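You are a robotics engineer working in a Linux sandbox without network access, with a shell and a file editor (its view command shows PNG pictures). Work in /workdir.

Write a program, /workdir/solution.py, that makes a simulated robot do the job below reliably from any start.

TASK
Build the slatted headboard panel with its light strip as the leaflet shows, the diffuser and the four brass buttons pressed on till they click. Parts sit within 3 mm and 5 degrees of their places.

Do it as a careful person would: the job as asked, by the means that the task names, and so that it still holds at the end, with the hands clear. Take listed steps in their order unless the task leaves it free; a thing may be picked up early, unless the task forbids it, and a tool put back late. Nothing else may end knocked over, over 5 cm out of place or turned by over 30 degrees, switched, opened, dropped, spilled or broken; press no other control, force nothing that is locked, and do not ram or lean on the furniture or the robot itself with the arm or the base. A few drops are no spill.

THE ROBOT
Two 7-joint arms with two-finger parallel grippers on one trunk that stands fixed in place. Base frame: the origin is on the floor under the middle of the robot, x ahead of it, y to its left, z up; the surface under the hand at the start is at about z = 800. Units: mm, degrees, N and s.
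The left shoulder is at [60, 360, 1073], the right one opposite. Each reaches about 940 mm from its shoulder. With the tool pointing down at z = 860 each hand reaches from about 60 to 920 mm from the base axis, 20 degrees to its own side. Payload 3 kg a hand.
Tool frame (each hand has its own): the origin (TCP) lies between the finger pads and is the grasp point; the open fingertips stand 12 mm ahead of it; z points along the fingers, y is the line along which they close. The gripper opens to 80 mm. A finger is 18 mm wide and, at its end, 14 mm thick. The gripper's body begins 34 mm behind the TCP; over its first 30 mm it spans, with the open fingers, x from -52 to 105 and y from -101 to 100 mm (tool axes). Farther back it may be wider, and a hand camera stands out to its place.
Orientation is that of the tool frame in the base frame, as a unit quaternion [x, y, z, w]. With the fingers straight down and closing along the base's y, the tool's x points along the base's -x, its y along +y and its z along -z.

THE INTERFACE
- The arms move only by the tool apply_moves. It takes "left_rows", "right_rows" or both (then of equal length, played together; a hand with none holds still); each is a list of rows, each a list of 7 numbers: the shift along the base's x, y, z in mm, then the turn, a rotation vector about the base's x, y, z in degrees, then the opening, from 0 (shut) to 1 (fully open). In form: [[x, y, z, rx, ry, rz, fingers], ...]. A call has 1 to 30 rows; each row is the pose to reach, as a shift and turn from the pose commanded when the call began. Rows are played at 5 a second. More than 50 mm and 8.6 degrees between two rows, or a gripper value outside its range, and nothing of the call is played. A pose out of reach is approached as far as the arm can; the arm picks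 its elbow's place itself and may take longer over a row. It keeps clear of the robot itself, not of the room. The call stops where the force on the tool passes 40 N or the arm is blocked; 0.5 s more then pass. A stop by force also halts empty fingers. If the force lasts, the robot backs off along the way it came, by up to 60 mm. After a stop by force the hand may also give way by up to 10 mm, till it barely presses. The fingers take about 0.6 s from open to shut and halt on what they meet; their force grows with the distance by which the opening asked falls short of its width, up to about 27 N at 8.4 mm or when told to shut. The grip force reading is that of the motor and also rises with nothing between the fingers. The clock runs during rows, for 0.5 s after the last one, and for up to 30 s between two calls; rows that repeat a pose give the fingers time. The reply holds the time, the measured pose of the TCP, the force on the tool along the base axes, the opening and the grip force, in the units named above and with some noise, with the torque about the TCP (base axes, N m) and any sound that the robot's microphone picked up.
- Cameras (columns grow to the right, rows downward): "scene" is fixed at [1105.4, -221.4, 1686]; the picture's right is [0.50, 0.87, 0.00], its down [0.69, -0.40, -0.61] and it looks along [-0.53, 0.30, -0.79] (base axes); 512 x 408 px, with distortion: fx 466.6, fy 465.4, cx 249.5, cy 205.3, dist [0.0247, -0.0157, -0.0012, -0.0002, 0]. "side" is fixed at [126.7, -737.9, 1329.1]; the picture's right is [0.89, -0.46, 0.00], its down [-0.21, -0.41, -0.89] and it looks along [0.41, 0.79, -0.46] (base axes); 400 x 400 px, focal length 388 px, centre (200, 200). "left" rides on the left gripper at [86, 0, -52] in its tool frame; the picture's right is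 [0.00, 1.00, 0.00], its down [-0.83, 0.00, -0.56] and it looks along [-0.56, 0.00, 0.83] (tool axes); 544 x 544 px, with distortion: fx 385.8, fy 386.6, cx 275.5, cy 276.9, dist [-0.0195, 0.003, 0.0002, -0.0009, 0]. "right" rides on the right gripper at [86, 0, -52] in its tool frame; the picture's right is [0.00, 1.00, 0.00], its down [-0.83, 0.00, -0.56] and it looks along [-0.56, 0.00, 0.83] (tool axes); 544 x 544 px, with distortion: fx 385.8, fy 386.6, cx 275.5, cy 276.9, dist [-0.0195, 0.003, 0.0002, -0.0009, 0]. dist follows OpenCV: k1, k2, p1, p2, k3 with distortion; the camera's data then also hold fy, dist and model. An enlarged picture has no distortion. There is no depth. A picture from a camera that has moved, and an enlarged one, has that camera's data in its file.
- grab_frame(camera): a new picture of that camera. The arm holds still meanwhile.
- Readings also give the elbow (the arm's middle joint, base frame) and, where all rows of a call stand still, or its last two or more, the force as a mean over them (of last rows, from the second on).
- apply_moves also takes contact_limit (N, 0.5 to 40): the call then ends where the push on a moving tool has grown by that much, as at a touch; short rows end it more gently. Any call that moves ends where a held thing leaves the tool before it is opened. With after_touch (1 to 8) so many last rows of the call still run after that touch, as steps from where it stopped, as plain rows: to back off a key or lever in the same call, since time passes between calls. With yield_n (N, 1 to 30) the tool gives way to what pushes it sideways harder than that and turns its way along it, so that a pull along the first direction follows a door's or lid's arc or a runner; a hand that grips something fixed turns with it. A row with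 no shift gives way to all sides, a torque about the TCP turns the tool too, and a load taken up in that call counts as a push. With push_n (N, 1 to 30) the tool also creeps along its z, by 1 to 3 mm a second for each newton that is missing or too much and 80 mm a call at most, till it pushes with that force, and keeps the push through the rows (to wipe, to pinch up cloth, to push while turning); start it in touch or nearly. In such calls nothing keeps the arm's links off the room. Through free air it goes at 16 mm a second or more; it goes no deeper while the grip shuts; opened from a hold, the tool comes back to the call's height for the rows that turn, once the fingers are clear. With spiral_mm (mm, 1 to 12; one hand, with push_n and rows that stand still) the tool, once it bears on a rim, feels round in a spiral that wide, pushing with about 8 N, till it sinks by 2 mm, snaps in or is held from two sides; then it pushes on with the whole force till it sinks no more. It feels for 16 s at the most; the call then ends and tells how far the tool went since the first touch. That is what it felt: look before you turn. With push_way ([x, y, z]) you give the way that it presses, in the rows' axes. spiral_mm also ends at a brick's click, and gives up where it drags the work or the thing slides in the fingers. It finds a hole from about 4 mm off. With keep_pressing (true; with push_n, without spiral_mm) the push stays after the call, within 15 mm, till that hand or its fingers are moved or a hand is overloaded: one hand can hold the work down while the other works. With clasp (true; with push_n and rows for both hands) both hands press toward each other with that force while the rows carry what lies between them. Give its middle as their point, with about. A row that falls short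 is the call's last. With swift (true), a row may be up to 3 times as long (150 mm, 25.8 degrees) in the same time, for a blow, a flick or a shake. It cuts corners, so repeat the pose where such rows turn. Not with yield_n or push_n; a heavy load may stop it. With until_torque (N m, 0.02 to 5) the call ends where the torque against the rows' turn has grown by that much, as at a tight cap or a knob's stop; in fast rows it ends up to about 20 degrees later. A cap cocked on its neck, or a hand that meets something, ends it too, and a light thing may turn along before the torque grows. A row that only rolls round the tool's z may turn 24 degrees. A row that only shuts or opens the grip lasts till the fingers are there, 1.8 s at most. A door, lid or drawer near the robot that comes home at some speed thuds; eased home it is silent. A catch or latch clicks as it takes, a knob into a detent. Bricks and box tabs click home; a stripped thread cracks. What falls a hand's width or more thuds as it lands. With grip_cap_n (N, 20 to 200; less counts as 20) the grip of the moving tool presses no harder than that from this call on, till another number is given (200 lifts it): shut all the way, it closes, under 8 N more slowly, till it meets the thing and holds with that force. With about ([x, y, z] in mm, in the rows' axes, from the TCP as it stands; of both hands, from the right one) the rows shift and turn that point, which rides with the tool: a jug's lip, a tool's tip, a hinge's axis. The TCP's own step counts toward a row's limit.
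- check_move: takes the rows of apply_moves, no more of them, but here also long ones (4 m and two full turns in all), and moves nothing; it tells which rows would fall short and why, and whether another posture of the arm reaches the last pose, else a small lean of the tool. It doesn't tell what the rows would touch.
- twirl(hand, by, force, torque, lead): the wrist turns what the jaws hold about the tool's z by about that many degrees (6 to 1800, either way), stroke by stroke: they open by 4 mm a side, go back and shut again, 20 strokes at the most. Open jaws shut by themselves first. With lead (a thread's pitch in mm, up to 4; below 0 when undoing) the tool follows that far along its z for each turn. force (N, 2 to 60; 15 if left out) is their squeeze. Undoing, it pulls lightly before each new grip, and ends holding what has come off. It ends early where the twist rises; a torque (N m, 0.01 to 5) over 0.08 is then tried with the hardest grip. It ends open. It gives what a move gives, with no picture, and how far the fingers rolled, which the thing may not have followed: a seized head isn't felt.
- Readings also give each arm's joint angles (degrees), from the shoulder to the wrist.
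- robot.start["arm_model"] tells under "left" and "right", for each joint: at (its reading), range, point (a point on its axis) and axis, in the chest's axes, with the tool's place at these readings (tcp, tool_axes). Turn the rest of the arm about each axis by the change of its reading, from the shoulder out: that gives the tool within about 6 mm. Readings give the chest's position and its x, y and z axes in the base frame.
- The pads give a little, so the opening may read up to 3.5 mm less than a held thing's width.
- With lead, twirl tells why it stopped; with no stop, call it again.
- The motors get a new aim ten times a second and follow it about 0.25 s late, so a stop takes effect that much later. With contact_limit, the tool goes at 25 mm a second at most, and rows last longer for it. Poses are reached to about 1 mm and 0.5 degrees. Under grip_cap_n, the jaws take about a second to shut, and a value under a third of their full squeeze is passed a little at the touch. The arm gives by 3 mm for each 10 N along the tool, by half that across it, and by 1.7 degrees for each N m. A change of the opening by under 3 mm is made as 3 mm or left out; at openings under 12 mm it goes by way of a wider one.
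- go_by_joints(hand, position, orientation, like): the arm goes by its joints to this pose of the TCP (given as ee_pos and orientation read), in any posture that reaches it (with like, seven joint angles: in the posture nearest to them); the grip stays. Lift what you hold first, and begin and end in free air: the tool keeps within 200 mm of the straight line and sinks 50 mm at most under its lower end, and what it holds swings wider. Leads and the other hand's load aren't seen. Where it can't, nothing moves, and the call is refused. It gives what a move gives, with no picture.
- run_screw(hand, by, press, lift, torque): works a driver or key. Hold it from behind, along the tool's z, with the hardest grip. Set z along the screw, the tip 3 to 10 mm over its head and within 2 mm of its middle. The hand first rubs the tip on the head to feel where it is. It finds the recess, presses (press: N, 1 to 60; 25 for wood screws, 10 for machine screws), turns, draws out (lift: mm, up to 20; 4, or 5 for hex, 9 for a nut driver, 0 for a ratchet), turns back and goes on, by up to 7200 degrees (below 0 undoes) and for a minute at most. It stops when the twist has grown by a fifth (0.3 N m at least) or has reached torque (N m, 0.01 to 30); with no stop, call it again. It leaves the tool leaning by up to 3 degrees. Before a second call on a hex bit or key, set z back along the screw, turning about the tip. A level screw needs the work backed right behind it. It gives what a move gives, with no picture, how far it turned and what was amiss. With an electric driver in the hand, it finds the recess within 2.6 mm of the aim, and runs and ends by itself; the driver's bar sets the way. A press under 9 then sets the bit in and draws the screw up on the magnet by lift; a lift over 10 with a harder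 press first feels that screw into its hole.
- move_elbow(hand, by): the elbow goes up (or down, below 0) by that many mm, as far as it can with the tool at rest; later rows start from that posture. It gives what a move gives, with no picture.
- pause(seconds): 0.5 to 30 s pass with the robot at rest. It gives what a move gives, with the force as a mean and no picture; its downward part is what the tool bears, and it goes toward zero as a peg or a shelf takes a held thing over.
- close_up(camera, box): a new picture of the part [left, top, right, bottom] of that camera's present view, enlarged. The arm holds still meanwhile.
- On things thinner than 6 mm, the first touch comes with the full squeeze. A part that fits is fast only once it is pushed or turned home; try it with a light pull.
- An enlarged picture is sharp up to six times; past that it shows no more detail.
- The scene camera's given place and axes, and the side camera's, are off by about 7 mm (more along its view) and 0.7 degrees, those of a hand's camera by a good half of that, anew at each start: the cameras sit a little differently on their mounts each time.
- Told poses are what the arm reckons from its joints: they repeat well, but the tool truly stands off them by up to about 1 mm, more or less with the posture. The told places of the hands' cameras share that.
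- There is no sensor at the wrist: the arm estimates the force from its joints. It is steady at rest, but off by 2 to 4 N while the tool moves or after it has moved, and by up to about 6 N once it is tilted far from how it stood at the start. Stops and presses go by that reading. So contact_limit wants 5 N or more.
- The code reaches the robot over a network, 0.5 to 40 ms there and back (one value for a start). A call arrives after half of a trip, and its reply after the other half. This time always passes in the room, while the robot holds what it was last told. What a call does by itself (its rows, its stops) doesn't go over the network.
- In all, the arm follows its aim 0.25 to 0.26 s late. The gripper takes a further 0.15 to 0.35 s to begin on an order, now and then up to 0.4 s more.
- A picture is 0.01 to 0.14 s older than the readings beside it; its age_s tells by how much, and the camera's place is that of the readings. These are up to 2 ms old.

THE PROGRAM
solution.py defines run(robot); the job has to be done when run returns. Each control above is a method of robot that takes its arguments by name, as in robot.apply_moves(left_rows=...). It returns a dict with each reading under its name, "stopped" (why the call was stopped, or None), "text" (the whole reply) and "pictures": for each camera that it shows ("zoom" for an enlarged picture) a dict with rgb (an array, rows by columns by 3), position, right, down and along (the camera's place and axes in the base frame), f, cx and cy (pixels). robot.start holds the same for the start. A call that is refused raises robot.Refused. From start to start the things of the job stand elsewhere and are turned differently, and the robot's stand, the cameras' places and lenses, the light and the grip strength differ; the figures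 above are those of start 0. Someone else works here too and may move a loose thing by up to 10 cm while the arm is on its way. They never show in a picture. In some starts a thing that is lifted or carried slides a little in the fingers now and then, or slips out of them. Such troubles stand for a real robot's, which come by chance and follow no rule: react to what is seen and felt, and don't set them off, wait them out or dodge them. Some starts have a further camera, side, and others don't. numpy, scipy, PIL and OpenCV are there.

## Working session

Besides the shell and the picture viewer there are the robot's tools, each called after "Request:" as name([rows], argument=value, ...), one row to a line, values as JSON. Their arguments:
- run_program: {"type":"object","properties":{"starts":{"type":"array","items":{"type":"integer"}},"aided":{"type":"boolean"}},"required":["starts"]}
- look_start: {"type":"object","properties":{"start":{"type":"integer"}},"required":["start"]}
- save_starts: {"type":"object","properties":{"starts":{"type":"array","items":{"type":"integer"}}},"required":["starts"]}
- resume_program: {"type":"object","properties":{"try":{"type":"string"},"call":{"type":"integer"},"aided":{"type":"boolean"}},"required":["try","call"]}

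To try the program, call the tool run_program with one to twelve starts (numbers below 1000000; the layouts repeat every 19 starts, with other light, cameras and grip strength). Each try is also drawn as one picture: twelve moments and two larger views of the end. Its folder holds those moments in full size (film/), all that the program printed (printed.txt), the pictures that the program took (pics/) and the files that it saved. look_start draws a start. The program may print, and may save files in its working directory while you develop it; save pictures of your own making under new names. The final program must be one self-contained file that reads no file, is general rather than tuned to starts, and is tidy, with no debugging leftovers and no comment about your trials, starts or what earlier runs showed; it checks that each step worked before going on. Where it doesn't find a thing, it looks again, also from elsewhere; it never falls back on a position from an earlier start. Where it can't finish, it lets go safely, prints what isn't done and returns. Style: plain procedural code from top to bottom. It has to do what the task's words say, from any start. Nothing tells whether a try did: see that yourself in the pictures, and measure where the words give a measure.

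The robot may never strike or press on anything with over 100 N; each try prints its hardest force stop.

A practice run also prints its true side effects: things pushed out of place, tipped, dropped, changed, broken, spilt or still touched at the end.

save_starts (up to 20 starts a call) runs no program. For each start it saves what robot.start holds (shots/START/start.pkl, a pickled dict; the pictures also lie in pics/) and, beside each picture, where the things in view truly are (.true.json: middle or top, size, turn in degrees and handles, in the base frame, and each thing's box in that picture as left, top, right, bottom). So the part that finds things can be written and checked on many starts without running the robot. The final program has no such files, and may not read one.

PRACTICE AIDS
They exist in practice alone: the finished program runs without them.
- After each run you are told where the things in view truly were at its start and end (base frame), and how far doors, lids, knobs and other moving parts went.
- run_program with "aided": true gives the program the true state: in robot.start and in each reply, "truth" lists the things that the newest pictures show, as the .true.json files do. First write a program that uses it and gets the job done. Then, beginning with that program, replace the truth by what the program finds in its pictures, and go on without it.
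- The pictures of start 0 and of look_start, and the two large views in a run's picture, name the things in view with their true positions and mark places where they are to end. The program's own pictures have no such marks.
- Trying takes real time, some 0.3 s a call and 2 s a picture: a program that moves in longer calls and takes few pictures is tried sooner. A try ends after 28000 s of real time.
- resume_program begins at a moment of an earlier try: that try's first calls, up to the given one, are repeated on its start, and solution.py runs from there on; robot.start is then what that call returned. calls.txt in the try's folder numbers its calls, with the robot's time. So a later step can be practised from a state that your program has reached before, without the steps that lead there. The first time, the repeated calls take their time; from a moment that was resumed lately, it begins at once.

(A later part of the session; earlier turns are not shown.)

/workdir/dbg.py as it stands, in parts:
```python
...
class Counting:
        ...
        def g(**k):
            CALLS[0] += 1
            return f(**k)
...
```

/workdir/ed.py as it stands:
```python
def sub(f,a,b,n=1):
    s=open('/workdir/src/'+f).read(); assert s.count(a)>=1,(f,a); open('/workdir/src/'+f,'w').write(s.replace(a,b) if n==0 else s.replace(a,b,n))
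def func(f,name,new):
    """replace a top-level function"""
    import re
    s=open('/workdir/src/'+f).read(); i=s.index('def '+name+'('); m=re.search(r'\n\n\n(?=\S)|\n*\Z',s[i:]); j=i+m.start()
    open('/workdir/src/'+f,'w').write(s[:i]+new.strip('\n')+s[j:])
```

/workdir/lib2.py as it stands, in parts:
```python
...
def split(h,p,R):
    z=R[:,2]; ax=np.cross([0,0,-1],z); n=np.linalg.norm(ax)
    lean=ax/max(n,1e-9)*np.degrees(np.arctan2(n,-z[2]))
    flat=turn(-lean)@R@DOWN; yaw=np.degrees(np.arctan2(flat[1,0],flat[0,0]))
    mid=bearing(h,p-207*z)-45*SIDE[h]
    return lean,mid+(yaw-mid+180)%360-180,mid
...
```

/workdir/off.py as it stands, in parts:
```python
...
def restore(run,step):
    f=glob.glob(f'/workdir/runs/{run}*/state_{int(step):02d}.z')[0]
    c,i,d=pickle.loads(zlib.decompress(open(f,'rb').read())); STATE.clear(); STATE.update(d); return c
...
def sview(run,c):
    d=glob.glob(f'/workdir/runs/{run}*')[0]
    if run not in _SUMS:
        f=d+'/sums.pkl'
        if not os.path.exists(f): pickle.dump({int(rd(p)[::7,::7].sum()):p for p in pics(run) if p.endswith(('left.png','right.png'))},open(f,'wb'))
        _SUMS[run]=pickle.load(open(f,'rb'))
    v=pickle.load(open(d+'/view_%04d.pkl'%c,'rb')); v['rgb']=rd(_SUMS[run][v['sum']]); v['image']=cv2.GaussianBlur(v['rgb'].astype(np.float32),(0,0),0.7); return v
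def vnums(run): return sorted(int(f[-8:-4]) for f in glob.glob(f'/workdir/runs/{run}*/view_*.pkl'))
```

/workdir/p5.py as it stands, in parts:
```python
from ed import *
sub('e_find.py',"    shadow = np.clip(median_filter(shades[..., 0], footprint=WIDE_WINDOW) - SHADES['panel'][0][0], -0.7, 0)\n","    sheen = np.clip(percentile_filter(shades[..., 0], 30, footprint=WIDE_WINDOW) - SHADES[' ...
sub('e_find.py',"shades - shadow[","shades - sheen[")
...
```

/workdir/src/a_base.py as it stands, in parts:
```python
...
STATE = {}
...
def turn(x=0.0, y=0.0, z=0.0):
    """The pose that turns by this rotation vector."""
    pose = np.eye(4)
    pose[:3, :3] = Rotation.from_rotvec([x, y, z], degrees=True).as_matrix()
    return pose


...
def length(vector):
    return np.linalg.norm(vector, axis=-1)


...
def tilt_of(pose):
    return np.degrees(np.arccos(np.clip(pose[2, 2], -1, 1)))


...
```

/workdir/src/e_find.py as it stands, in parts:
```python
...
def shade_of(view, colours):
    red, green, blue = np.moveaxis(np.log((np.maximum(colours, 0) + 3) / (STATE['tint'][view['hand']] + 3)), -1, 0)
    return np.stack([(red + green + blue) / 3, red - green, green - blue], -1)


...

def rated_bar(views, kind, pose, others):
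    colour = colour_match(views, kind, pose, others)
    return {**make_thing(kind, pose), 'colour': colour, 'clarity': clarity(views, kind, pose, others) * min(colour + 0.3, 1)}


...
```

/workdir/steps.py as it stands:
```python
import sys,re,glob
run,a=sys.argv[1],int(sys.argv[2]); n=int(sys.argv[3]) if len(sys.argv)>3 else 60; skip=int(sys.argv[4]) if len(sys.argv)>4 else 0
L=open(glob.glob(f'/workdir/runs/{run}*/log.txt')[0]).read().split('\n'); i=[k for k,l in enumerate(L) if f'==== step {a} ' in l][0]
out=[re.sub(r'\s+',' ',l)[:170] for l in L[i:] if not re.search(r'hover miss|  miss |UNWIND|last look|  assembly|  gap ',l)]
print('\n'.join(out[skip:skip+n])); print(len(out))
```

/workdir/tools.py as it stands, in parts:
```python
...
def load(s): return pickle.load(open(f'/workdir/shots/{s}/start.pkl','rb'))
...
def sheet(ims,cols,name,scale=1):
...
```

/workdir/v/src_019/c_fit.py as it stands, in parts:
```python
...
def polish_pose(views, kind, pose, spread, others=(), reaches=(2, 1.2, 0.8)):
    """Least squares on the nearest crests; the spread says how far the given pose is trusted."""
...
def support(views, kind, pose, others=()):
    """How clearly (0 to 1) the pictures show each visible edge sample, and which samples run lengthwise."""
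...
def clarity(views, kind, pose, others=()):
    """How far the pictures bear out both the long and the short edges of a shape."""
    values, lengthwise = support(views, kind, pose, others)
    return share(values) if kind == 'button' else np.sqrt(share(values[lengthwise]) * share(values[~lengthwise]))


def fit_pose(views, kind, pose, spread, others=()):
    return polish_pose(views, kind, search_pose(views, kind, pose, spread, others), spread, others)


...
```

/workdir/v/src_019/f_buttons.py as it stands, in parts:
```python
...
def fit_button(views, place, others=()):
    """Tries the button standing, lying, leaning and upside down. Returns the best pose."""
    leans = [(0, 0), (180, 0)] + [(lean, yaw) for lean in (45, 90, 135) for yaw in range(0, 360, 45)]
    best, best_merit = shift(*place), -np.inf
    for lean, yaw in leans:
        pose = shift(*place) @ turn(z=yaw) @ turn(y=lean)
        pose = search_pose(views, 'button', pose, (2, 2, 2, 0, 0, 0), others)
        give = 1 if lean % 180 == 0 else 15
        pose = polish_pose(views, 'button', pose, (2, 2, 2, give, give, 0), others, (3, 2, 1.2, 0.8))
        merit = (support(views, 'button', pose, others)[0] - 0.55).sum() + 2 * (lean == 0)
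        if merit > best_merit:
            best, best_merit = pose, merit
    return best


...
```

View /workdir/v/a.png

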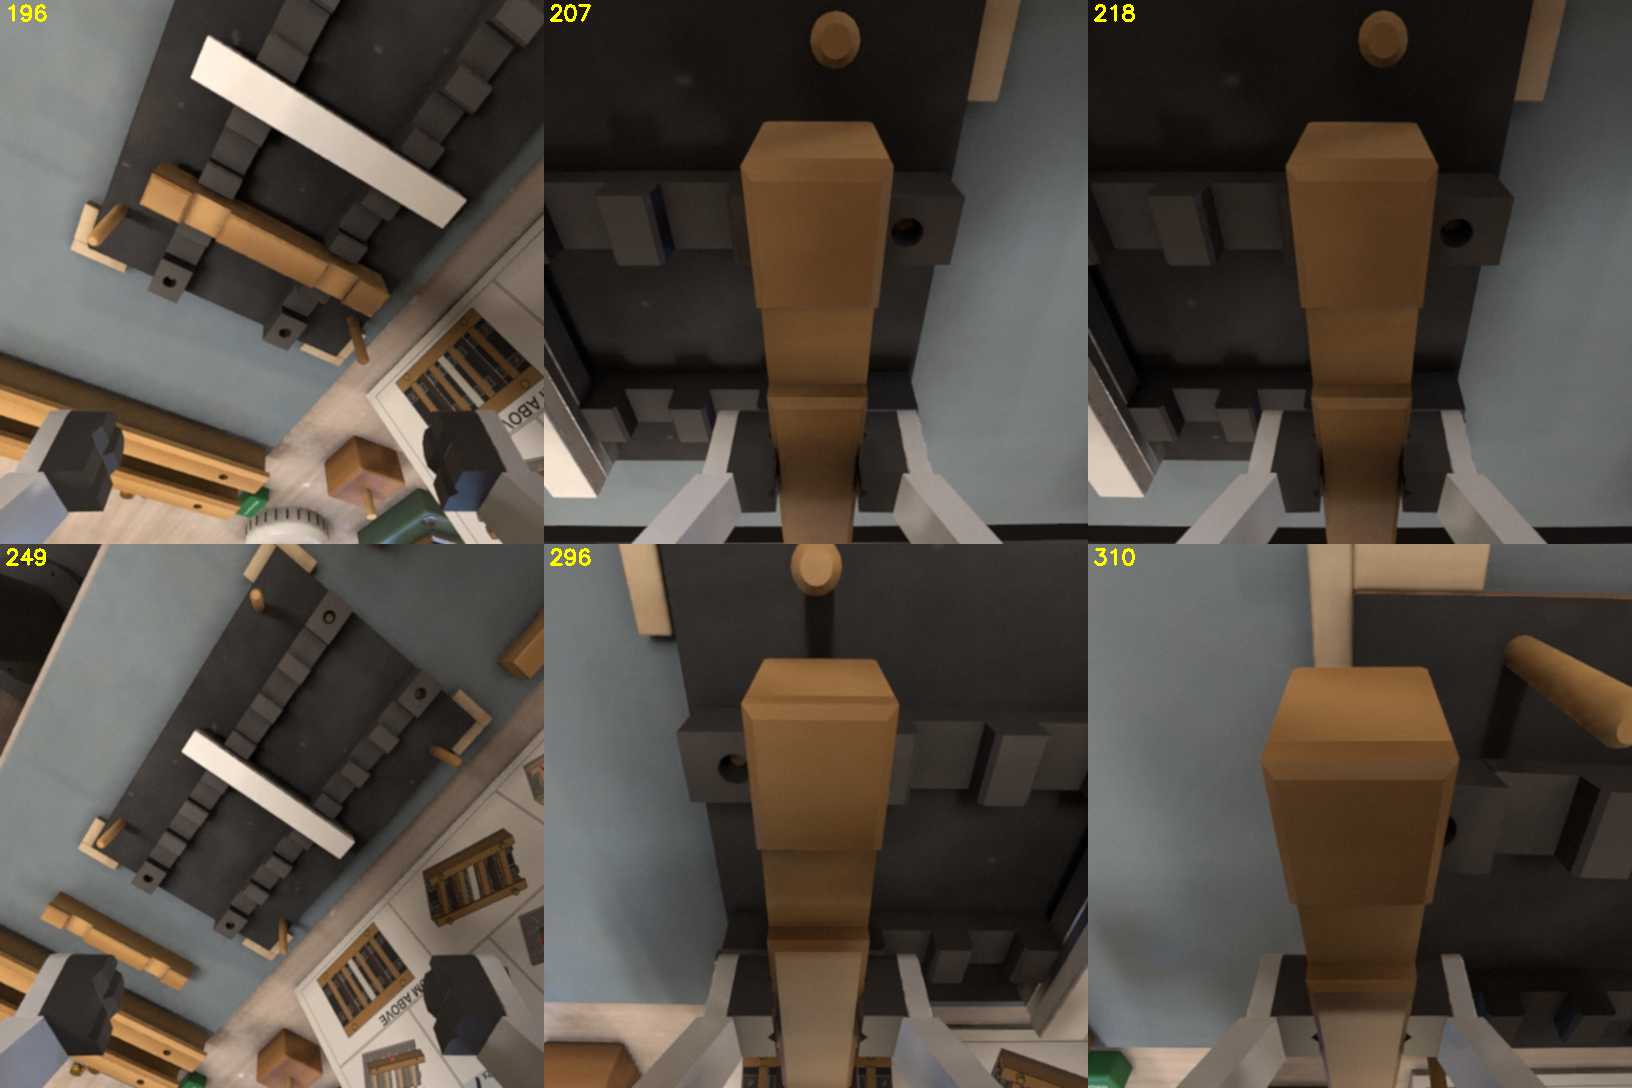

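```bash
cd /workdir && python steps.py 021_start124 9 40; python steps.py 021_start125 13 30;  python steps.py 021_start127 1 40
```

```text
[374] ==== step 9 walnut slat cpu 158
[378] inspect walnut slat [ 45.8 274.9 2.3] yaw 90.0 tilt 1.5 clarity 0.91
[380] pick walnut slat left cost 1.53 play 16 hold [-8. 0. 13.5] pitch 0.0 fix [ 0.17 0.02 -0.39] 0.18 support 0.89 75
[387] DROP walnut slat [ 0. -72. 56.] 13 14
[389] LOST walnut slat [ 0.12 -71.28 80.66] 0.0
[395] scan 7 
[399] scan 7 
[403] scan 8 wal(11,-84,35|0.46)
[407] GONE walnut slat [ 11.08 -84.56 35.99]
[411] scan 7 
[415] scan 7 
[419] scan 8 wal(10,-73,30|0.75)
[423] inspect walnut slat [ 10.8 -73.8 30. ] yaw 5.6 tilt 126.8 clarity 0.70
[423] MAKE ROOM walnut slat None None
[427] inspect walnut slat [ 10.6 -73.9 30.2] yaw 5.5 tilt 126.8 clarity 0.66
[427] MAKE ROOM walnut slat None None
[431] inspect walnut slat [ 10.6 -74. 30.1] yaw 5.5 tilt 126.7 clarity 0.64
[431] MAKE ROOM walnut slat None None
[435] inspect walnut slat [ 10.6 -74. 30.4] yaw 5.5 tilt 126.7 clarity 0.69
[435] MAKE ROOM walnut slat None None
[439] inspect walnut slat [ 10.7 -74. 30.4] yaw 5.6 tilt 126.6 clarity 0.66
[439] MAKE ROOM walnut slat None None
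[443] inspect walnut slat [ 10.7 -74.1 30.6] yaw 5.5 tilt 126.7 clarity 0.72
[443] MAKE ROOM walnut slat None None
[447] inspect walnut slat [ 10.7 -73.9 30. ] yaw 5.5 tilt 126.9 clarity 0.70
[447] MAKE ROOM walnut slat None None
[451] inspect walnut slat [ 10.6 -74.1 30.4] yaw 5.5 tilt 126.8 clarity 0.64
[451] MAKE ROOM walnut slat None None
[455] inspect walnut slat [ 10.6 -74. 30.6] yaw 5.6 tilt 126.7 clarity 0.72
[455] MAKE ROOM walnut slat None None
[459] inspect walnut slat [ 10.9 -74. 30.2] yaw 5.5 tilt 126.8 clarity 0.69
[459] MAKE ROOM walnut slat None None
[463] inspect walnut slat [ 10.7 -73.8 30.7] yaw 5.5 tilt 126.7 clarity 0.67
[463] MAKE ROOM walnut slat None None
[467] inspect walnut slat [ 10.7 -74. 30.6] yaw 5.5 tilt 126.7 clarity 0.69
[467] MAKE ROOM walnut slat None None
[471] inspect walnut slat [ 10.7 -74. 30.2] yaw 5.5 tilt 126.8 clarity 0.67
[471] MAKE ROOM walnut slat None None
[475] inspect walnut slat [ 10.8 -74. 29.9] yaw 5.6 tilt 126.9 clarity 0.66
[475] MAKE ROOM walnut slat None None
44
[612] ==== step 13 button cpu 269
[619] inspect button [ 158.5 -331.5 -16.3] yaw -0.0 tilt 0.4 clarity 0.80
[621] pick button right cost 0.21 play 16 hold [0. 0. 8.51] pitch 0.41 fix [-2.41 1.11 0.05] 0.0 support 0.8 49
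[628] DROP button [ -93. -109. 78.] 12 12
[630] LOST button [ -93.37 -109.91 102.85] 0.0
[638] scan 4 but(-66,-139,10|0.86)
[642] inspect button [ -67.8 -139. 7.9] yaw 0.0 tilt 0.2 clarity 0.81
[642] MAKE ROOM button None None
[646] inspect button [ -68. -138.8 8.3] yaw 0.0 tilt 0.3 clarity 0.78
[646] MAKE ROOM button None None
[650] inspect button [ -67.8 -139. 7.9] yaw -0.0 tilt 0.2 clarity 0.75
[650] MAKE ROOM button None None
[654] inspect button [ -67.9 -139.3 8.6] yaw -0.0 tilt 0.5 clarity 0.80
[654] MAKE ROOM button None None
[658] inspect button [ -67.7 -139.3 8.3] yaw 0.0 tilt 0.3 clarity 0.83
[658] MAKE ROOM button None None
[662] inspect button [ -67.4 -138.8 7.4] yaw 0.0 tilt 0.4 clarity 0.84
[662] MAKE ROOM button None None
[666] inspect button [ -67.9 -139. 8.3] yaw -0.0 tilt 0.4 clarity 0.84
[666] MAKE ROOM button None None
[670] inspect button [ -67.7 -138.9 7.9] yaw 0.0 tilt 0.2 clarity 0.79
[670] MAKE ROOM button None None
[674] inspect button [ -67.8 -139. 8.2] yaw 0.0 tilt 0.3 clarity 0.84
[674] MAKE ROOM button None None
[678] inspect button [ -67.7 -138.9 7.9] yaw -0.0 tilt 0.2 clarity 0.79
[678] MAKE ROOM button None None
[682] inspect button [ -67.8 -138.8 7.8] yaw -0.0 tilt 0.5 clarity 0.86
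[682] MAKE ROOM button None None
[686] inspect button [ -68. -139. 8.4] yaw -0.0 tilt 0.3 clarity 0.80
[686] MAKE ROOM button None None
38
[73] ==== step 1 batten cpu 105
[77] inspect batten [ -28.2 -253. -2. ] yaw 0.0 tilt 0.7 clarity 0.82
[79] pick batten right cost 11.67 play 9 hold [-18. 0. 9.] pitch 0.0 fix [ 0.22 -0.42 0.83] 0.46 support 0.71 448
[86] DROP batten [ -32. -145. 91.] 6 16
[88] LOST batten [ -31.76 -144.59 116.31] 0.0
[94] scan 16 bat(-18,-206,2|0.55)
[98] scan 16 
[102] scan 16 
[106] inspect batten [ -18.2 -206.7 2.5] yaw 14.1 tilt 23.5 clarity 0.71
[106] MAKE ROOM batten rail False
[110] inspect rail [ -28.2 -310.1 7.7] yaw 0.1 tilt 0.2 clarity 0.86
[112] pick rail right cost 0.57 play 16 hold [-40. 0. 19.] pitch 0.0 fix [ 0.49 -0.26 -0.73] 0.3 support 0.91 122
[117] aside rail [ -30. -300. 7.] 0.0
[119] hold change [-0.07 -0.73 0.24] [0.12 0.55 0.15] merit 0.67 20
[120] lowered [ 0.44 -0.53 0.46] [-2.6, -1.6, 6.0] False
[126] inspect batten [ -18.7 -206.6 2.8] yaw 14.1 tilt 23.7 clarity 0.71
[126] MAKE ROOM batten rail False
[130] inspect rail [ -29.7 -300.2 7.6] yaw -0.3 tilt 0.1 clarity 0.85
[132] pick rail right cost 0.57 play 16 hold [-40. 0. 19.] pitch 0.0 fix [ 0.21 -0.29 -0.1 ] 0.29 support 0.93 122
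[137] aside rail [ -30. -300. 7.] 0.0
[139] hold change [-0.02 -0.78 -0.07] [ 0.39 0.48 -0.08] merit 0.66 20
[140] lowered [ 0.51 -0.3 0.58] [-0.3, 1.3, 2.6] False
[146] inspect batten [ -18.6 -206.8 3.1] yaw 14.1 tilt 23.4 clarity 0.72
[146] MAKE ROOM batten rail False
[150] inspect rail [ -29.3 -299.6 8.2] yaw 0.2 tilt 0.3 clarity 0.85
[152] pick rail right cost 0.57 play 16 hold [-40. 0. 19.] pitch 0.0 fix [-0.67 -0.28 -0.98] 0.34 support 0.92 120
[157] aside rail [ -30. -300. 7.] 0.0
[159] hold change [ 1.28 -0.42 0.55] [ 0.3 -0.07 0.1 ] merit 0.63 20
[160] lowered [ 0.68 -0.48 0.61] [-2.7, 0.0, 5.1] False
[166] inspect batten [ -18.5 -206.7 2.5] yaw 14.1 tilt 23.4 clarity 0.71
[166] MAKE ROOM batten rail False
[170] inspect rail [ -29.9 -300.3 7.2] yaw 0.2 tilt 0.0 clarity 0.86
[172] pick rail right cost 0.57 play 16 hold [-40. 0. 19.] pitch 0.0 fix [ 0.27 -0.54 0.12] 0.07 support 0.91 122
[177] aside rail [ -30. -300. 7.] 0.0
[179] hold change [ 0.78 -0.78 -1.56] [-0.03 2.28 -0.13] merit 0.66 20
[180] lowered [0.56 0.08 0.37] [1.2, 0.1, 4.1] False
[186] inspect batten [ -18.4 -206.9 2.3] yaw 14.1 tilt 23.5 clarity 0.71
[186] MAKE ROOM batten rail False
[190] inspect rail [ -30.5 -292.8 8.8] yaw 0.3 tilt 0.2 clarity 0.85
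[192] pick rail right cost 0.57 play 16 hold [-40. 0. 19.] pitch 0.0 fix [ 0.37 -0.18 -1.37] 0.22 support 0.91 124
115
```

```bash
cd /workdir && python steps.py 021_start128 16 36; python steps.py 021_start129 10 44;  python steps.py 021_start132 16 30
```

```text
[549] ==== step 16 button cpu 230
[553] inspect button [-117.2 -482.7 -15.6] yaw -0.0 tilt 0.8 clarity 0.87
[555] pick button right cost 5.15 play 16 hold [0. 0. 8.52] pitch 0.79 fix [-1.17 0.64 -0.27] 0.0 support 0.86 49
[562] DROP button [63. 26. 75.] 12 15
[564] LOST button [ 62.37 25.58 100.28] 0.0
[570] scan 1 but(24,-91,8|0.64)
[574] inspect button [ 30.1 -82.5 14.1] yaw -90.1 tilt 44.2 clarity 0.64
[574] MAKE ROOM button None None
[578] inspect button [-62.4 -44.5 25. ] yaw 90.0 tilt 45.2 clarity 0.62
[582] GONE button [-62.4 -44.53 24.98]
[586] scan 1 but(-65,27,23|0.84)
[590] inspect button [10.9 99.1 24.4] yaw 90.0 tilt 48.8 clarity 0.78
[594] GONE button [10.88 99.09 24.36]
[598] scan 1 but(34,-95,18|0.72)
[602] inspect button [ 71.8 -89.9 27.3] yaw -0.2 tilt 53.0 clarity 0.65
[602] MAKE ROOM button None None
[606] inspect button [ 30.7 -94.7 3.1] yaw -91.3 tilt 95.9 clarity 0.69
[610] inspect button [ 29. -84.6 23.6] yaw -135.2 tilt 42.5 clarity 0.66
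[610] MAKE ROOM button None None
[614] inspect button [ 32.1 -89.8 15.3] yaw 135.3 tilt 39.9 clarity 0.66
[614] MAKE ROOM button None None
[618] inspect button [ 28.3 -85.6 22.5] yaw -135.0 tilt 40.1 clarity 0.68
[618] MAKE ROOM button None None
[622] inspect button [ 32.2 -89.4 15.6] yaw 135.3 tilt 38.9 clarity 0.68
[622] MAKE ROOM button None None
[626] inspect button [ 28.3 -84.8 21. ] yaw -134.8 tilt 39.2 clarity 0.66
[626] MAKE ROOM button None None
[630] inspect button [ 32.3 -89.7 15.8] yaw 135.0 tilt 43.5 clarity 0.64
[630] MAKE ROOM button None None
[634] inspect button [ 27.9 -85.8 23.4] yaw -134.6 tilt 36.4 clarity 0.66
[634] MAKE ROOM button None None
[638] inspect button [-66. -47.6 22.2] yaw 85.6 tilt 85.5 clarity 0.67
[642] GONE button [-65.97 -47.57 22.24]
[646] scan 1 but(89,-112,57|0.63)
[650] inspect button [ 21. -83.3 16.4] yaw -45.0 tilt 45.5 clarity 0.54
[654] inspect button [ 32.9 -91.2 19.3] yaw -90.0 tilt 40.7 clarity 0.62
49
[330] ==== step 10 walnut slat cpu 163
[334] inspect walnut slat [-137.5 436.3 2.4] yaw 48.7 tilt 2.0 clarity 0.90
[336] pick walnut slat left cost 1.45 play 16 hold [-8. 0. 13.5] pitch 0.0 fix [-0.06 -0.55 -0.03] 0.35 support 0.91 76
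[343] DROP walnut slat [ 0. 72. 56.] 19 19
[345] LOST walnut slat [-0.08 71.85 81.03] 0.0
[351] scan 7 wal(0,76,24|0.51)
[355] scan 7 wal(0,71,23|0.65)
[359] inspect walnut slat [ 0.4 71.8 23.8] yaw 180.0 tilt 36.5 clarity 0.59
[359] MAKE ROOM walnut slat None None
[363] GONE walnut slat [ 0.4 71.76 23.83]
[367] scan 7 wal(0,-44,46|0.48)
[371] scan 7 wal(0,72,21|0.65)
[375] GONE walnut slat [ 0.51 72.41 21.57]
[379] scan 7 wal(0,75,21|0.51)
[383] scan 7 wal(0,80,24|0.54)
[387] scan 7 wal(0,75,21|0.61)
[391] GONE walnut slat [ 0.49 75.81 21.91]
[395] scan 7 wal(0,75,24|0.49)
[399] scan 7 wal(0,72,23|0.64)
[403] scan 7 wal(0,71,24|0.86)
[407] GONE walnut slat [-0.35 71.98 24.74]
[411] scan 6 
[415] scan 7 wal(0,72,23|0.61)
[419] GONE walnut slat [ 0.62 72. 23.39]
[423] scan 6 
[427] scan 7 wal(0,71,23|0.64)
[431] GONE walnut slat [ 0.61 71.76 23.1 ]
[435] scan 6 
[439] scan 7 wal(0,71,23|0.64)
[444] scan 7 
[450] GONE walnut slat [ 0.6 71.91 23.44]
[454] scan 6 
[458] scan 7 wal(0,-70,46|0.57)
[462] inspect walnut slat [ 0.8 72.7 22. ] yaw 179.1 tilt 35.0 clarity 0.74
[466] GONE walnut slat [ 0.85 72.68 22.03]
[470] scan 7 wal(0,61,26|0.70)
[474] GONE walnut slat [ 0.55 61.05 26.66]
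[478] scan 6 
[482] scan 7 wal(0,-70,46|0.55)
[486] scan 7 
[490] inspect walnut slat [ 0.9 69.5 27. ] yaw -179.6 tilt 31.3 clarity 0.56
[494] GONE walnut slat [ 0.88 69.45 27.02]
[498] scan 7 wal(0,60,26|0.67)
[502] GONE walnut slat [ 0.7 60.94 26.58]
121
[749] ==== step 16 button cpu 312
[753] inspect button [-141.7 -467. -17.5] yaw -0.0 tilt 0.8 clarity 0.84
[755] pick button right cost 16.85 play 16 hold [-2.71 0. 10.99] pitch 23.82 fix [-0.79 -0.36 -0.27] 0.0 support 0.91 49
[762] DROP button [71. 56. 76.] 29 33
[764] LOST button [ 71.41 56.49 100.94] 0.0
[770] scan 1 but(22,-97,21|0.83)
[774] inspect button [ 72.8 -89.3 25.3] yaw -179.8 tilt 142.0 clarity 0.63
[778] inspect button [-21.7 -47. 20.2] yaw -0.0 tilt 0.1 clarity 0.60
[778] MAKE ROOM button None None
[782] inspect button [55.3 15.4 39.5] yaw -134.8 tilt 42.0 clarity 0.65
[786] inspect button [65.2 24.4 23.1] yaw -135.0 tilt 41.4 clarity 0.70
[786] MAKE ROOM button None None
[790] inspect button [ 68.8 101. 22.7] yaw 89.9 tilt 48.6 clarity 0.78
[794] inspect button [61.6 21. 36.1] yaw -0.0 tilt 0.2 clarity 0.64
[796] pick button right cost 29.65 play 16 hold [ 1.75 0. 13.03] pitch 12.1 fix [ 0.88 0.26 -0.04] 0.0 support 0.46 39
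[800] inspect button [64.6 23.9 22.4] yaw -134.1 tilt 37.6 clarity 0.66
[800] MAKE ROOM button None None
[804] inspect button [62.8 21.3 22.9] yaw 0.0 tilt 0.1 clarity 0.58
[804] MAKE ROOM button None None
[808] inspect button [64.4 24.8 23. ] yaw -90.0 tilt 43.8 clarity 0.70
[808] MAKE ROOM button None None
[812] inspect button [64.6 23.3 24.5] yaw -134.6 tilt 33.8 clarity 0.63
[812] MAKE ROOM button None None
[816] inspect button [64.6 23.7 23.9] yaw -134.4 tilt 34.4 clarity 0.62
[816] MAKE ROOM button None None
[820] inspect button [65.2 23.4 24.2] yaw -134.8 tilt 37.4 clarity 0.63
[820] MAKE ROOM button None None
[824] inspect button [63.3 23. 26.3] yaw -134.2 tilt 30.6 clarity 0.69
[824] MAKE ROOM button None None
[828] inspect button [ 68.2 100.6 23.3] yaw 90.0 tilt 47.9 clarity 0.79
42
```

```bash
cd /workdir && cat > sv2.py <<'E'
from off import *
import sys
ims=[]
for a in sys.argv[1:]:
    r,c=a.split(':'); run=[os.path.basename(d) for d in glob.glob('runs/'+r+'*')][0]; N=vnums(run)
    n=min(N,key=lambda k:abs(k-int(c))); im=sview(run,n)['rgb'].copy(); cv2.putText(im,r[-3:]+':'+str(n),(5,20),0,.7,(255,255,0),2); ims.append(im)
sheet(ims,3 if len(ims)>4 or len(ims)==3 else 2,'v/a.png')
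E
python sv2.py 021_start124:423 021_start125:642 021_start127:106 021_start128:570 021_start129:359 021_start132:770
```

```text
(no output)
```

View /workdir/v/a.png

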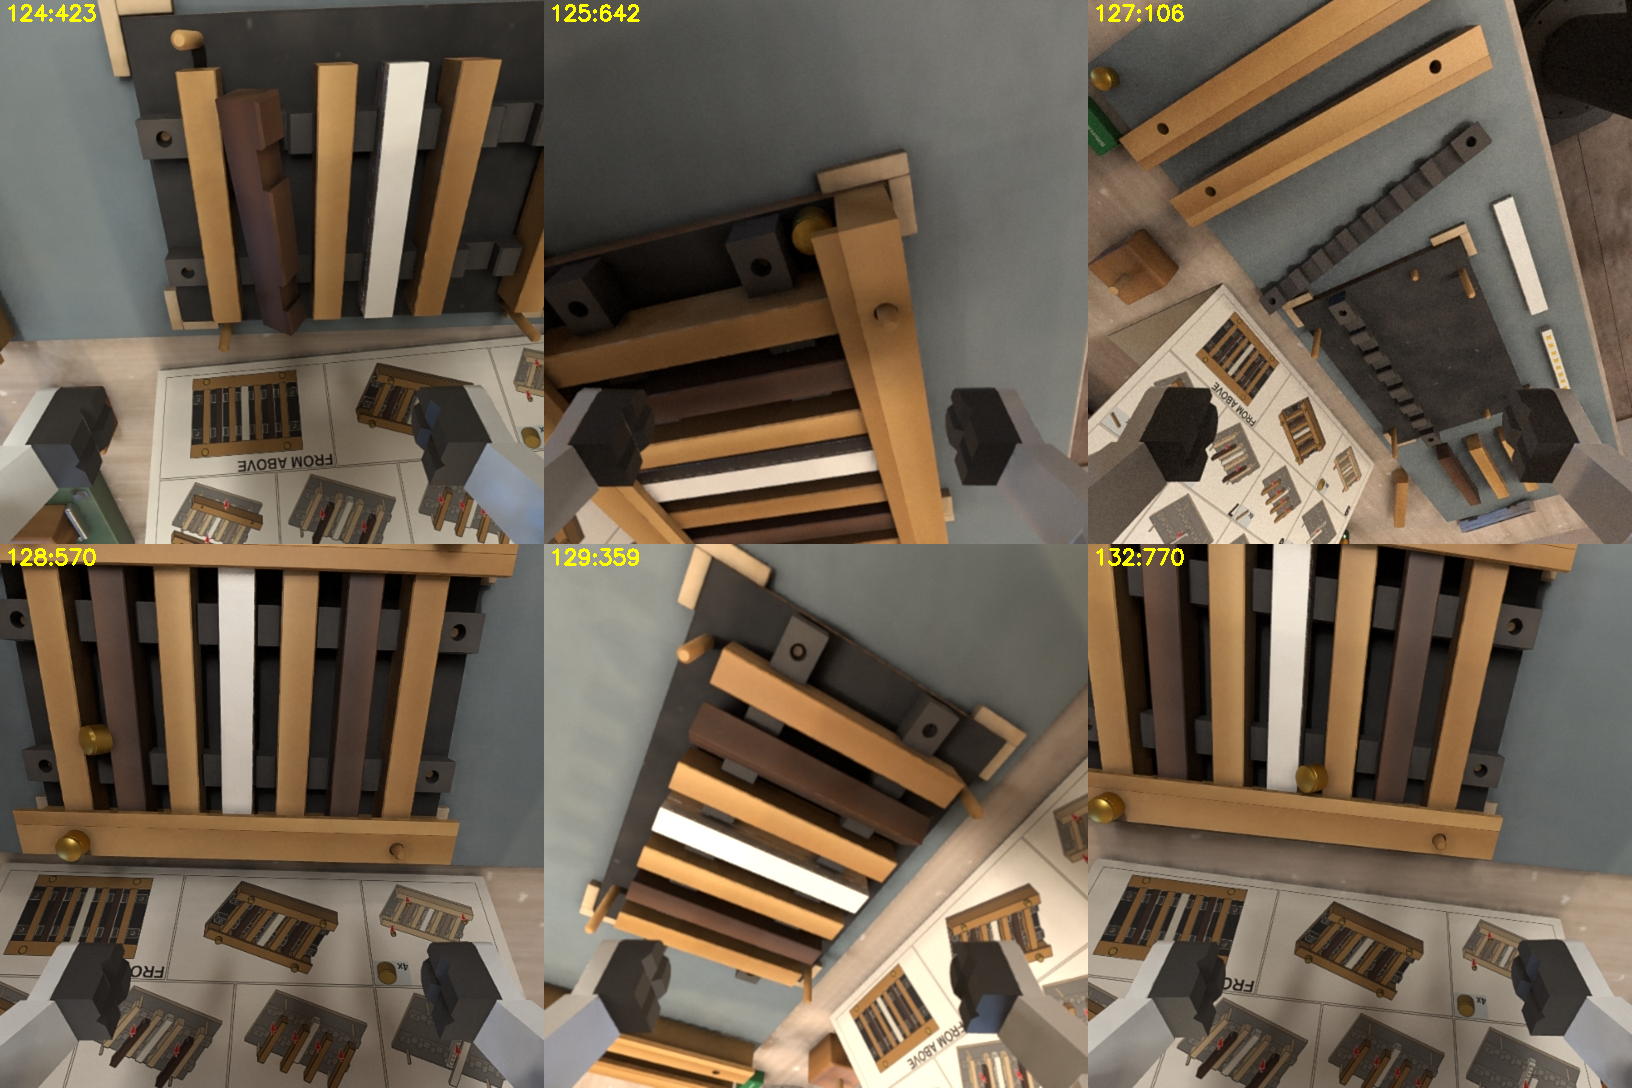

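```bash
cd /workdir && for d in runs/0*; do [ -f $d/log.txt ] && awk -v r=$(basename $d) '/DROP/{drop=1} /SHORT.*left the tool/{row=$0; sub(/.*stopped in /,"",row); sub(/ \(.*/,"",row)} /LOST/{ if(!drop) print r, $0, row; drop=0; row=""}' $d/log.txt; done | cut -c1-120; ls runs | cut -c1-3 | uniq -c | tr '\n' ' '
```

```text
012_start41 [96] LOST batten [ -27.48 -252.71   42.92] 0.0 row 4
013_start20 [172] LOST oak slat [ -4.89 276.29  44.93] 0.0 row 4
013_start20 [235] LOST oak slat [113.84 169.67 245.08] 0.0 row 8
013_start20 [388] LOST button [ 144.76 -247.49  -12.08] 0.0 
016_start62 [84] LOST batten [ -29.58 -244.92   90.56] 0.0 row 3
016_start65 [248] LOST oak slat [-120.4   480.7    26.85] 0.0 row 4
016_start69 [350] LOST rail [ -21.55 -252.26   64.16] 3.1 row 5
016_start69 [367] LOST rail [ -24.47 -277.05   49.83] 27.9 row 5
016_start75 [255] LOST oak slat [ -4.34 142.86  85.85] 0.0 row 6
016_start75 [273] LOST oak slat [  1.01 121.44  86.16] 0.0 row 4
016_start75 [593] LOST button [  76.78 -141.79   73.17] 0.0 row 16
016_start78 [226] LOST oak slat [-105.58  274.34   47.36] 0.0 row 5
019_start80 [175] LOST oak slat [ -5.71 274.41  47.67] 0.0 row 5
019_start80 [288] LOST walnut slat [ 44.93 275.38  47.77] 0.0 row 5
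019_start80 [378] LOST rail [ -28.4  -371.28   52.45] 0.0 row 5
019_start88 [58] LOST batten [ -13.27 -164.94   94.66] 0.0 row 5
019_start88 [179] LOST diffuser [-135.83  -78.98   90.86] 0.0 row 4
019_start88 [397] LOST rail [ -29.15 -371.73   51.37] 0.0 row 5
021_start120 [448] LOST oak slat [-163.12 -117.59   36.86] 27.1 
021_start121 [347] LOST oak slat [ -5.92 274.86  47.33] 0.0 row 5
021_start121 [365] LOST oak slat [ -1.99 176.72  86.86] 0.0 row 5
021_start122 [630] LOST button [  49.37 -273.03   32.63] 0.0 row 15
021_start122 [649] LOST button [  52.87 -286.04   38.13] 0.0 row 4
021_start126 [477] LOST button [-136.23 -419.74  251.65] 0.0 row 10
021_start130 [109] LOST channel [ 25.93 176.19  91.59] 0.0 row 8
021_start132 [206] LOST channel [ -9.82 500.1   31.6 ] 0.0 row 5
021_start132 [429] LOST oak slat [189.93 293.5   41.56] 0.0 row 5
      1 002       1 003       1 004       1 005       1 006       3 007      12 008       4 009       1 010       9 011       1 012       6 013       1 014       1 015      12 016       1 018      12 019       1 020      12 021 
```

```bash
cd /workdir && cat > t31.py <<'E'
from off import *
import sys,collections
def evidence(views,kind,pose,others): return (support(views,kind,pose,others)[0]-0.55).sum()
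R=collections.defaultdict(list)
for run in sorted(os.path.basename(d) for p in sys.argv[1:] for d in glob.glob(f'runs/{p}*')):
    restore(run,99)
    for f in sorted(glob.glob(f'runs/{run}/stock_*.pkl')):
        S=pickle.load(open(f,'rb'))
        if int(f[-8:-4])<48 or not S['views']: continue
        F=[g for g in S['found'] if g['kind']!='button' and g['clarity']>0.6 and length(g['pose'][:3,3]-S['middle'])<30]
        if not F: continue
        vs=[sview(run,c) for c in S['views']]; others=STATE['screens']+S['sure']; g=F[0]; k=g['kind']
        fl=polish_pose(vs,k,g['pose']@turn(x=180),(.5,.3,.3,.3,.2,.2),others)
        a,b=evidence(vs,k,g['pose'],others),evidence(vs,k,fl,others)
        R[k].append(b-a)
        if b-a>-6 : print(f[5:],k,'tilt %.0f'%tilt_of(g['pose']),'clar %.2f %.2f'%(g['clarity'],clarity(vs,k,fl,others)),'ev %.0f %.0f'%(a,b),'half',S['half'])
for k,v in R.items(): print(k,len(v),np.percentile(v,[0,10,50,90,100]))
E
export OMP_NUM_THREADS=1; (python t31.py 021_start12[0-4] > v/o1.txt &  python t31.py 021_start12[5-9] 021_start13 > v/o2.txt; wait); cat v/o1.txt v/o2.txt | cut -c1-120
```

```text
021_start120/stock_0198.pkl oak slat tilt 0 clar 0.88 0.89 ev 76 138 half 180.0
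021_start120/stock_0255.pkl oak slat tilt 0 clar 0.82 0.84 ev 71 124 half 180.0
021_start120/stock_0266.pkl oak slat tilt 0 clar 0.81 0.85 ev 58 121 half 180.0
021_start122/stock_0189.pkl diffuser tilt 90 clar 0.81 0.96 ev 68 104 half 180.0
021_start123/stock_0255.pkl strip tilt 180 clar 0.89 0.94 ev 67 121 half 165.0
021_start123/stock_0295.pkl strip tilt 90 clar 0.92 0.78 ev 80 76 half 165.0
021_start123/stock_0575.pkl rail tilt 80 clar 0.88 0.73 ev 123 118 half 250.0
021_start124/stock_0198.pkl diffuser tilt 90 clar 0.96 0.81 ev 88 85 half 180.0
batten 14 [-293.33 -271.4  -248.06 -212.3  -182.39]
channel 9 [-130.55 -125.94  -91.45  -66.19  -57.61]
strip 10 [-56.71 -56.22 -55.67   2.1   54.19]
diffuser 8 [-53.14 -52.   -50.02   8.65  35.96]
oak slat 39 [-95.81 -88.16 -70.65 -24.74  62.48]
walnut slat 25 [-104.01  -90.71  -84.3   -77.29  -63.1 ]
rail 10 [-200.97 -188.23 -147.39  -63.99   -5.17]
batten 39 [-289.71 -253.99 -191.51 -113.24 -106.66]
channel 14 [-108.06 -103.83  -77.57  -28.51  -16.88]
strip 14 [-62.67 -56.86 -55.72 -46.74  -8.6 ]
diffuser 8 [-55.92 -54.58 -52.97 -49.37 -47.23]
oak slat 30 [-93.17 -87.59 -80.94 -48.72 -34.49]
walnut slat 14 [-90.08 -87.83 -74.01 -53.3  -28.12]
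rail 29 [-250.35 -249.24 -236.75 -170.05 -121.85]
```

```bash
cd /workdir && cat > p6.py <<'E'
from ed import *
sub('c_fit.py',"def fit_pose(",'''def evidence(views, kind, pose, others=()):
    """Grows with each edge sample that the pictures show, and falls with each that they don't."""
    return (support(views, kind, pose, others)[0] - 0.55).sum()


def likelier_way_up(views, kind, pose, others=()):
    """A bar has much the same outline upside down; only its notches, groove or lamps tell."""
    flipped = polish_pose(views, kind, pose @ turn(x=180), (0.5, 0.3, 0.3, 0.3, 0.2, 0.2), others)
    return flipped if evidence(views, kind, flipped, others) > max(evidence(views, kind, pose, others), 0) + 8 else pose


def fit_pose(''')
sub('f_buttons.py',"(support(views, 'button', pose, others)[0] - 0.55).sum()","evidence(views, 'button', pose, others)")
sub('e_find.py',"""def rated_bar(views, kind, pose, others):
""","""def rated_bar(views, kind, pose, others):
    pose = likelier_way_up(views, kind, pose, others)
""")
E
python p6.py; cat > t32.py <<'E'
from off import *
import sys,collections
R=collections.defaultdict(list)
for run in sorted(os.path.basename(d) for p in sys.argv[1:] for d in glob.glob(f'runs/{p}*')):
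    restore(run,99)
    for f in sorted(glob.glob(f'runs/{run}/hover_*.pkl')):
        S=pickle.load(open(f,'rb')); k=S['part']['kind']
        if S['pose'] is None or k=='button': continue
        vs=[sview(run,c) for c in S['views']]
        fl=polish_pose(vs,k,S['pose']@turn(x=180),(.5,.3,.3,.3,.2,.2))
        a,b=evidence(vs,k,S['pose']),evidence(vs,k,fl)
        R[k].append(b-a)
        if b-a>0 : print(f[5:],k,'tilt %.0f'%tilt_of(S['pose']),'ev %.0f %.0f'%(a,b))
for k,v in R.items(): print(k,len(v),np.percentile(v,[0,10,50,90,100]))
E
export OMP_NUM_THREADS=1; (python t32.py 021 > v/o1.txt &  python t32.py 019 > v/o2.txt; wait); cat v/o1.txt v/o2.txt | cut -c1-120
cat > t33.py <<'E'
from off import *
ims=[]
for run,c in (('021_start128',570),('021_start128',574),('021_start132',786),('021_start125',642)):
    restore(run,99); v=sview(run,c); S=shade_of(v,v['image'])
    ims+=[v['rgb'],cv2.applyColorMap(np.clip(S[...,2]*160,0,255).astype(np.uint8),cv2.COLORMAP_TURBO)[...,::-1],cv2.applyColorMap(np.clip((S[...,2]-2*S[...,1]+0.5)*160,0,255).astype(np.uint8),cv2.COLORMAP_TURBO)[...,::-1]]
sheet([cv2.resize(np.ascontiguousarray(i),(400,400)) for i in ims],3,'v/a.png')
E
python t33.py
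```

```text
021_start120/hover_0207.pkl oak slat tilt 0 ev 14 27
021_start120/hover_0218.pkl oak slat tilt 0 ev 13 30
021_start120/hover_0231.pkl oak slat tilt 0 ev 13 30
021_start120/hover_0244.pkl oak slat tilt 0 ev 16 34
021_start120/hover_0275.pkl oak slat tilt 0 ev 17 36
021_start120/hover_0286.pkl oak slat tilt 1 ev 18 36
021_start120/hover_0296.pkl oak slat tilt 0 ev 18 35
021_start122/hover_0198.pkl diffuser tilt 45 ev 10 10
021_start123/hover_0264.pkl strip tilt 135 ev 10 11
021_start123/hover_0278.pkl strip tilt 45 ev 13 14
021_start123/hover_0304.pkl strip tilt 45 ev 9 18
021_start123/hover_0376.pkl diffuser tilt 45 ev 12 12
021_start123/hover_0417.pkl oak slat tilt 0 ev 17 19
021_start125/hover_0225.pkl strip tilt 45 ev 8 8
021_start125/hover_0263.pkl strip tilt 45 ev 8 11
021_start128/hover_0275.pkl oak slat tilt 0 ev 20 22
021_start129/hover_0202.pkl oak slat tilt 0 ev 22 25
batten 22 [-71.4  -65.59 -56.74 -39.68 -33.77]
channel 17 [-49.32 -42.69 -38.85  -9.67  -4.63]
strip 24 [-24.31 -22.74 -17.25   1.51   8.75]
diffuser 14 [-24.14 -18.9  -16.42   0.     0.07]
oak slat 76 [-19.87 -12.71  -7.85   2.71  19.05]
walnut slat 19 [-21.   -18.11 -12.94  -5.82  -1.68]
rail 37 [-51.34 -48.62 -42.64 -23.8   -8.89]
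019_start76/hover_0179.pkl oak slat tilt 1 ev 17 17
019_start76/hover_0202.pkl oak slat tilt 0 ev 16 17
019_start79/hover_0255.pkl oak slat tilt 0 ev 19 19
019_start94/hover_0111.pkl channel tilt 90 ev 2 4
batten 24 [-73.03 -65.39 -57.1  -43.39 -36.6 ]
channel 15 [-42.19 -41.05 -36.58 -18.68   1.9 ]
strip 12 [-24.53 -23.5  -21.48 -20.51 -20.12]
diffuser 12 [-19.62 -18.46 -16.29 -14.47 -13.93]
oak slat 49 [-13.24 -11.68  -7.2   -1.56   0.65]
walnut slat 24 [-22.21 -15.4  -11.32  -3.21  -2.34]
rail 24 [-49.02 -46.86 -44.22 -39.83 -38.12]
```

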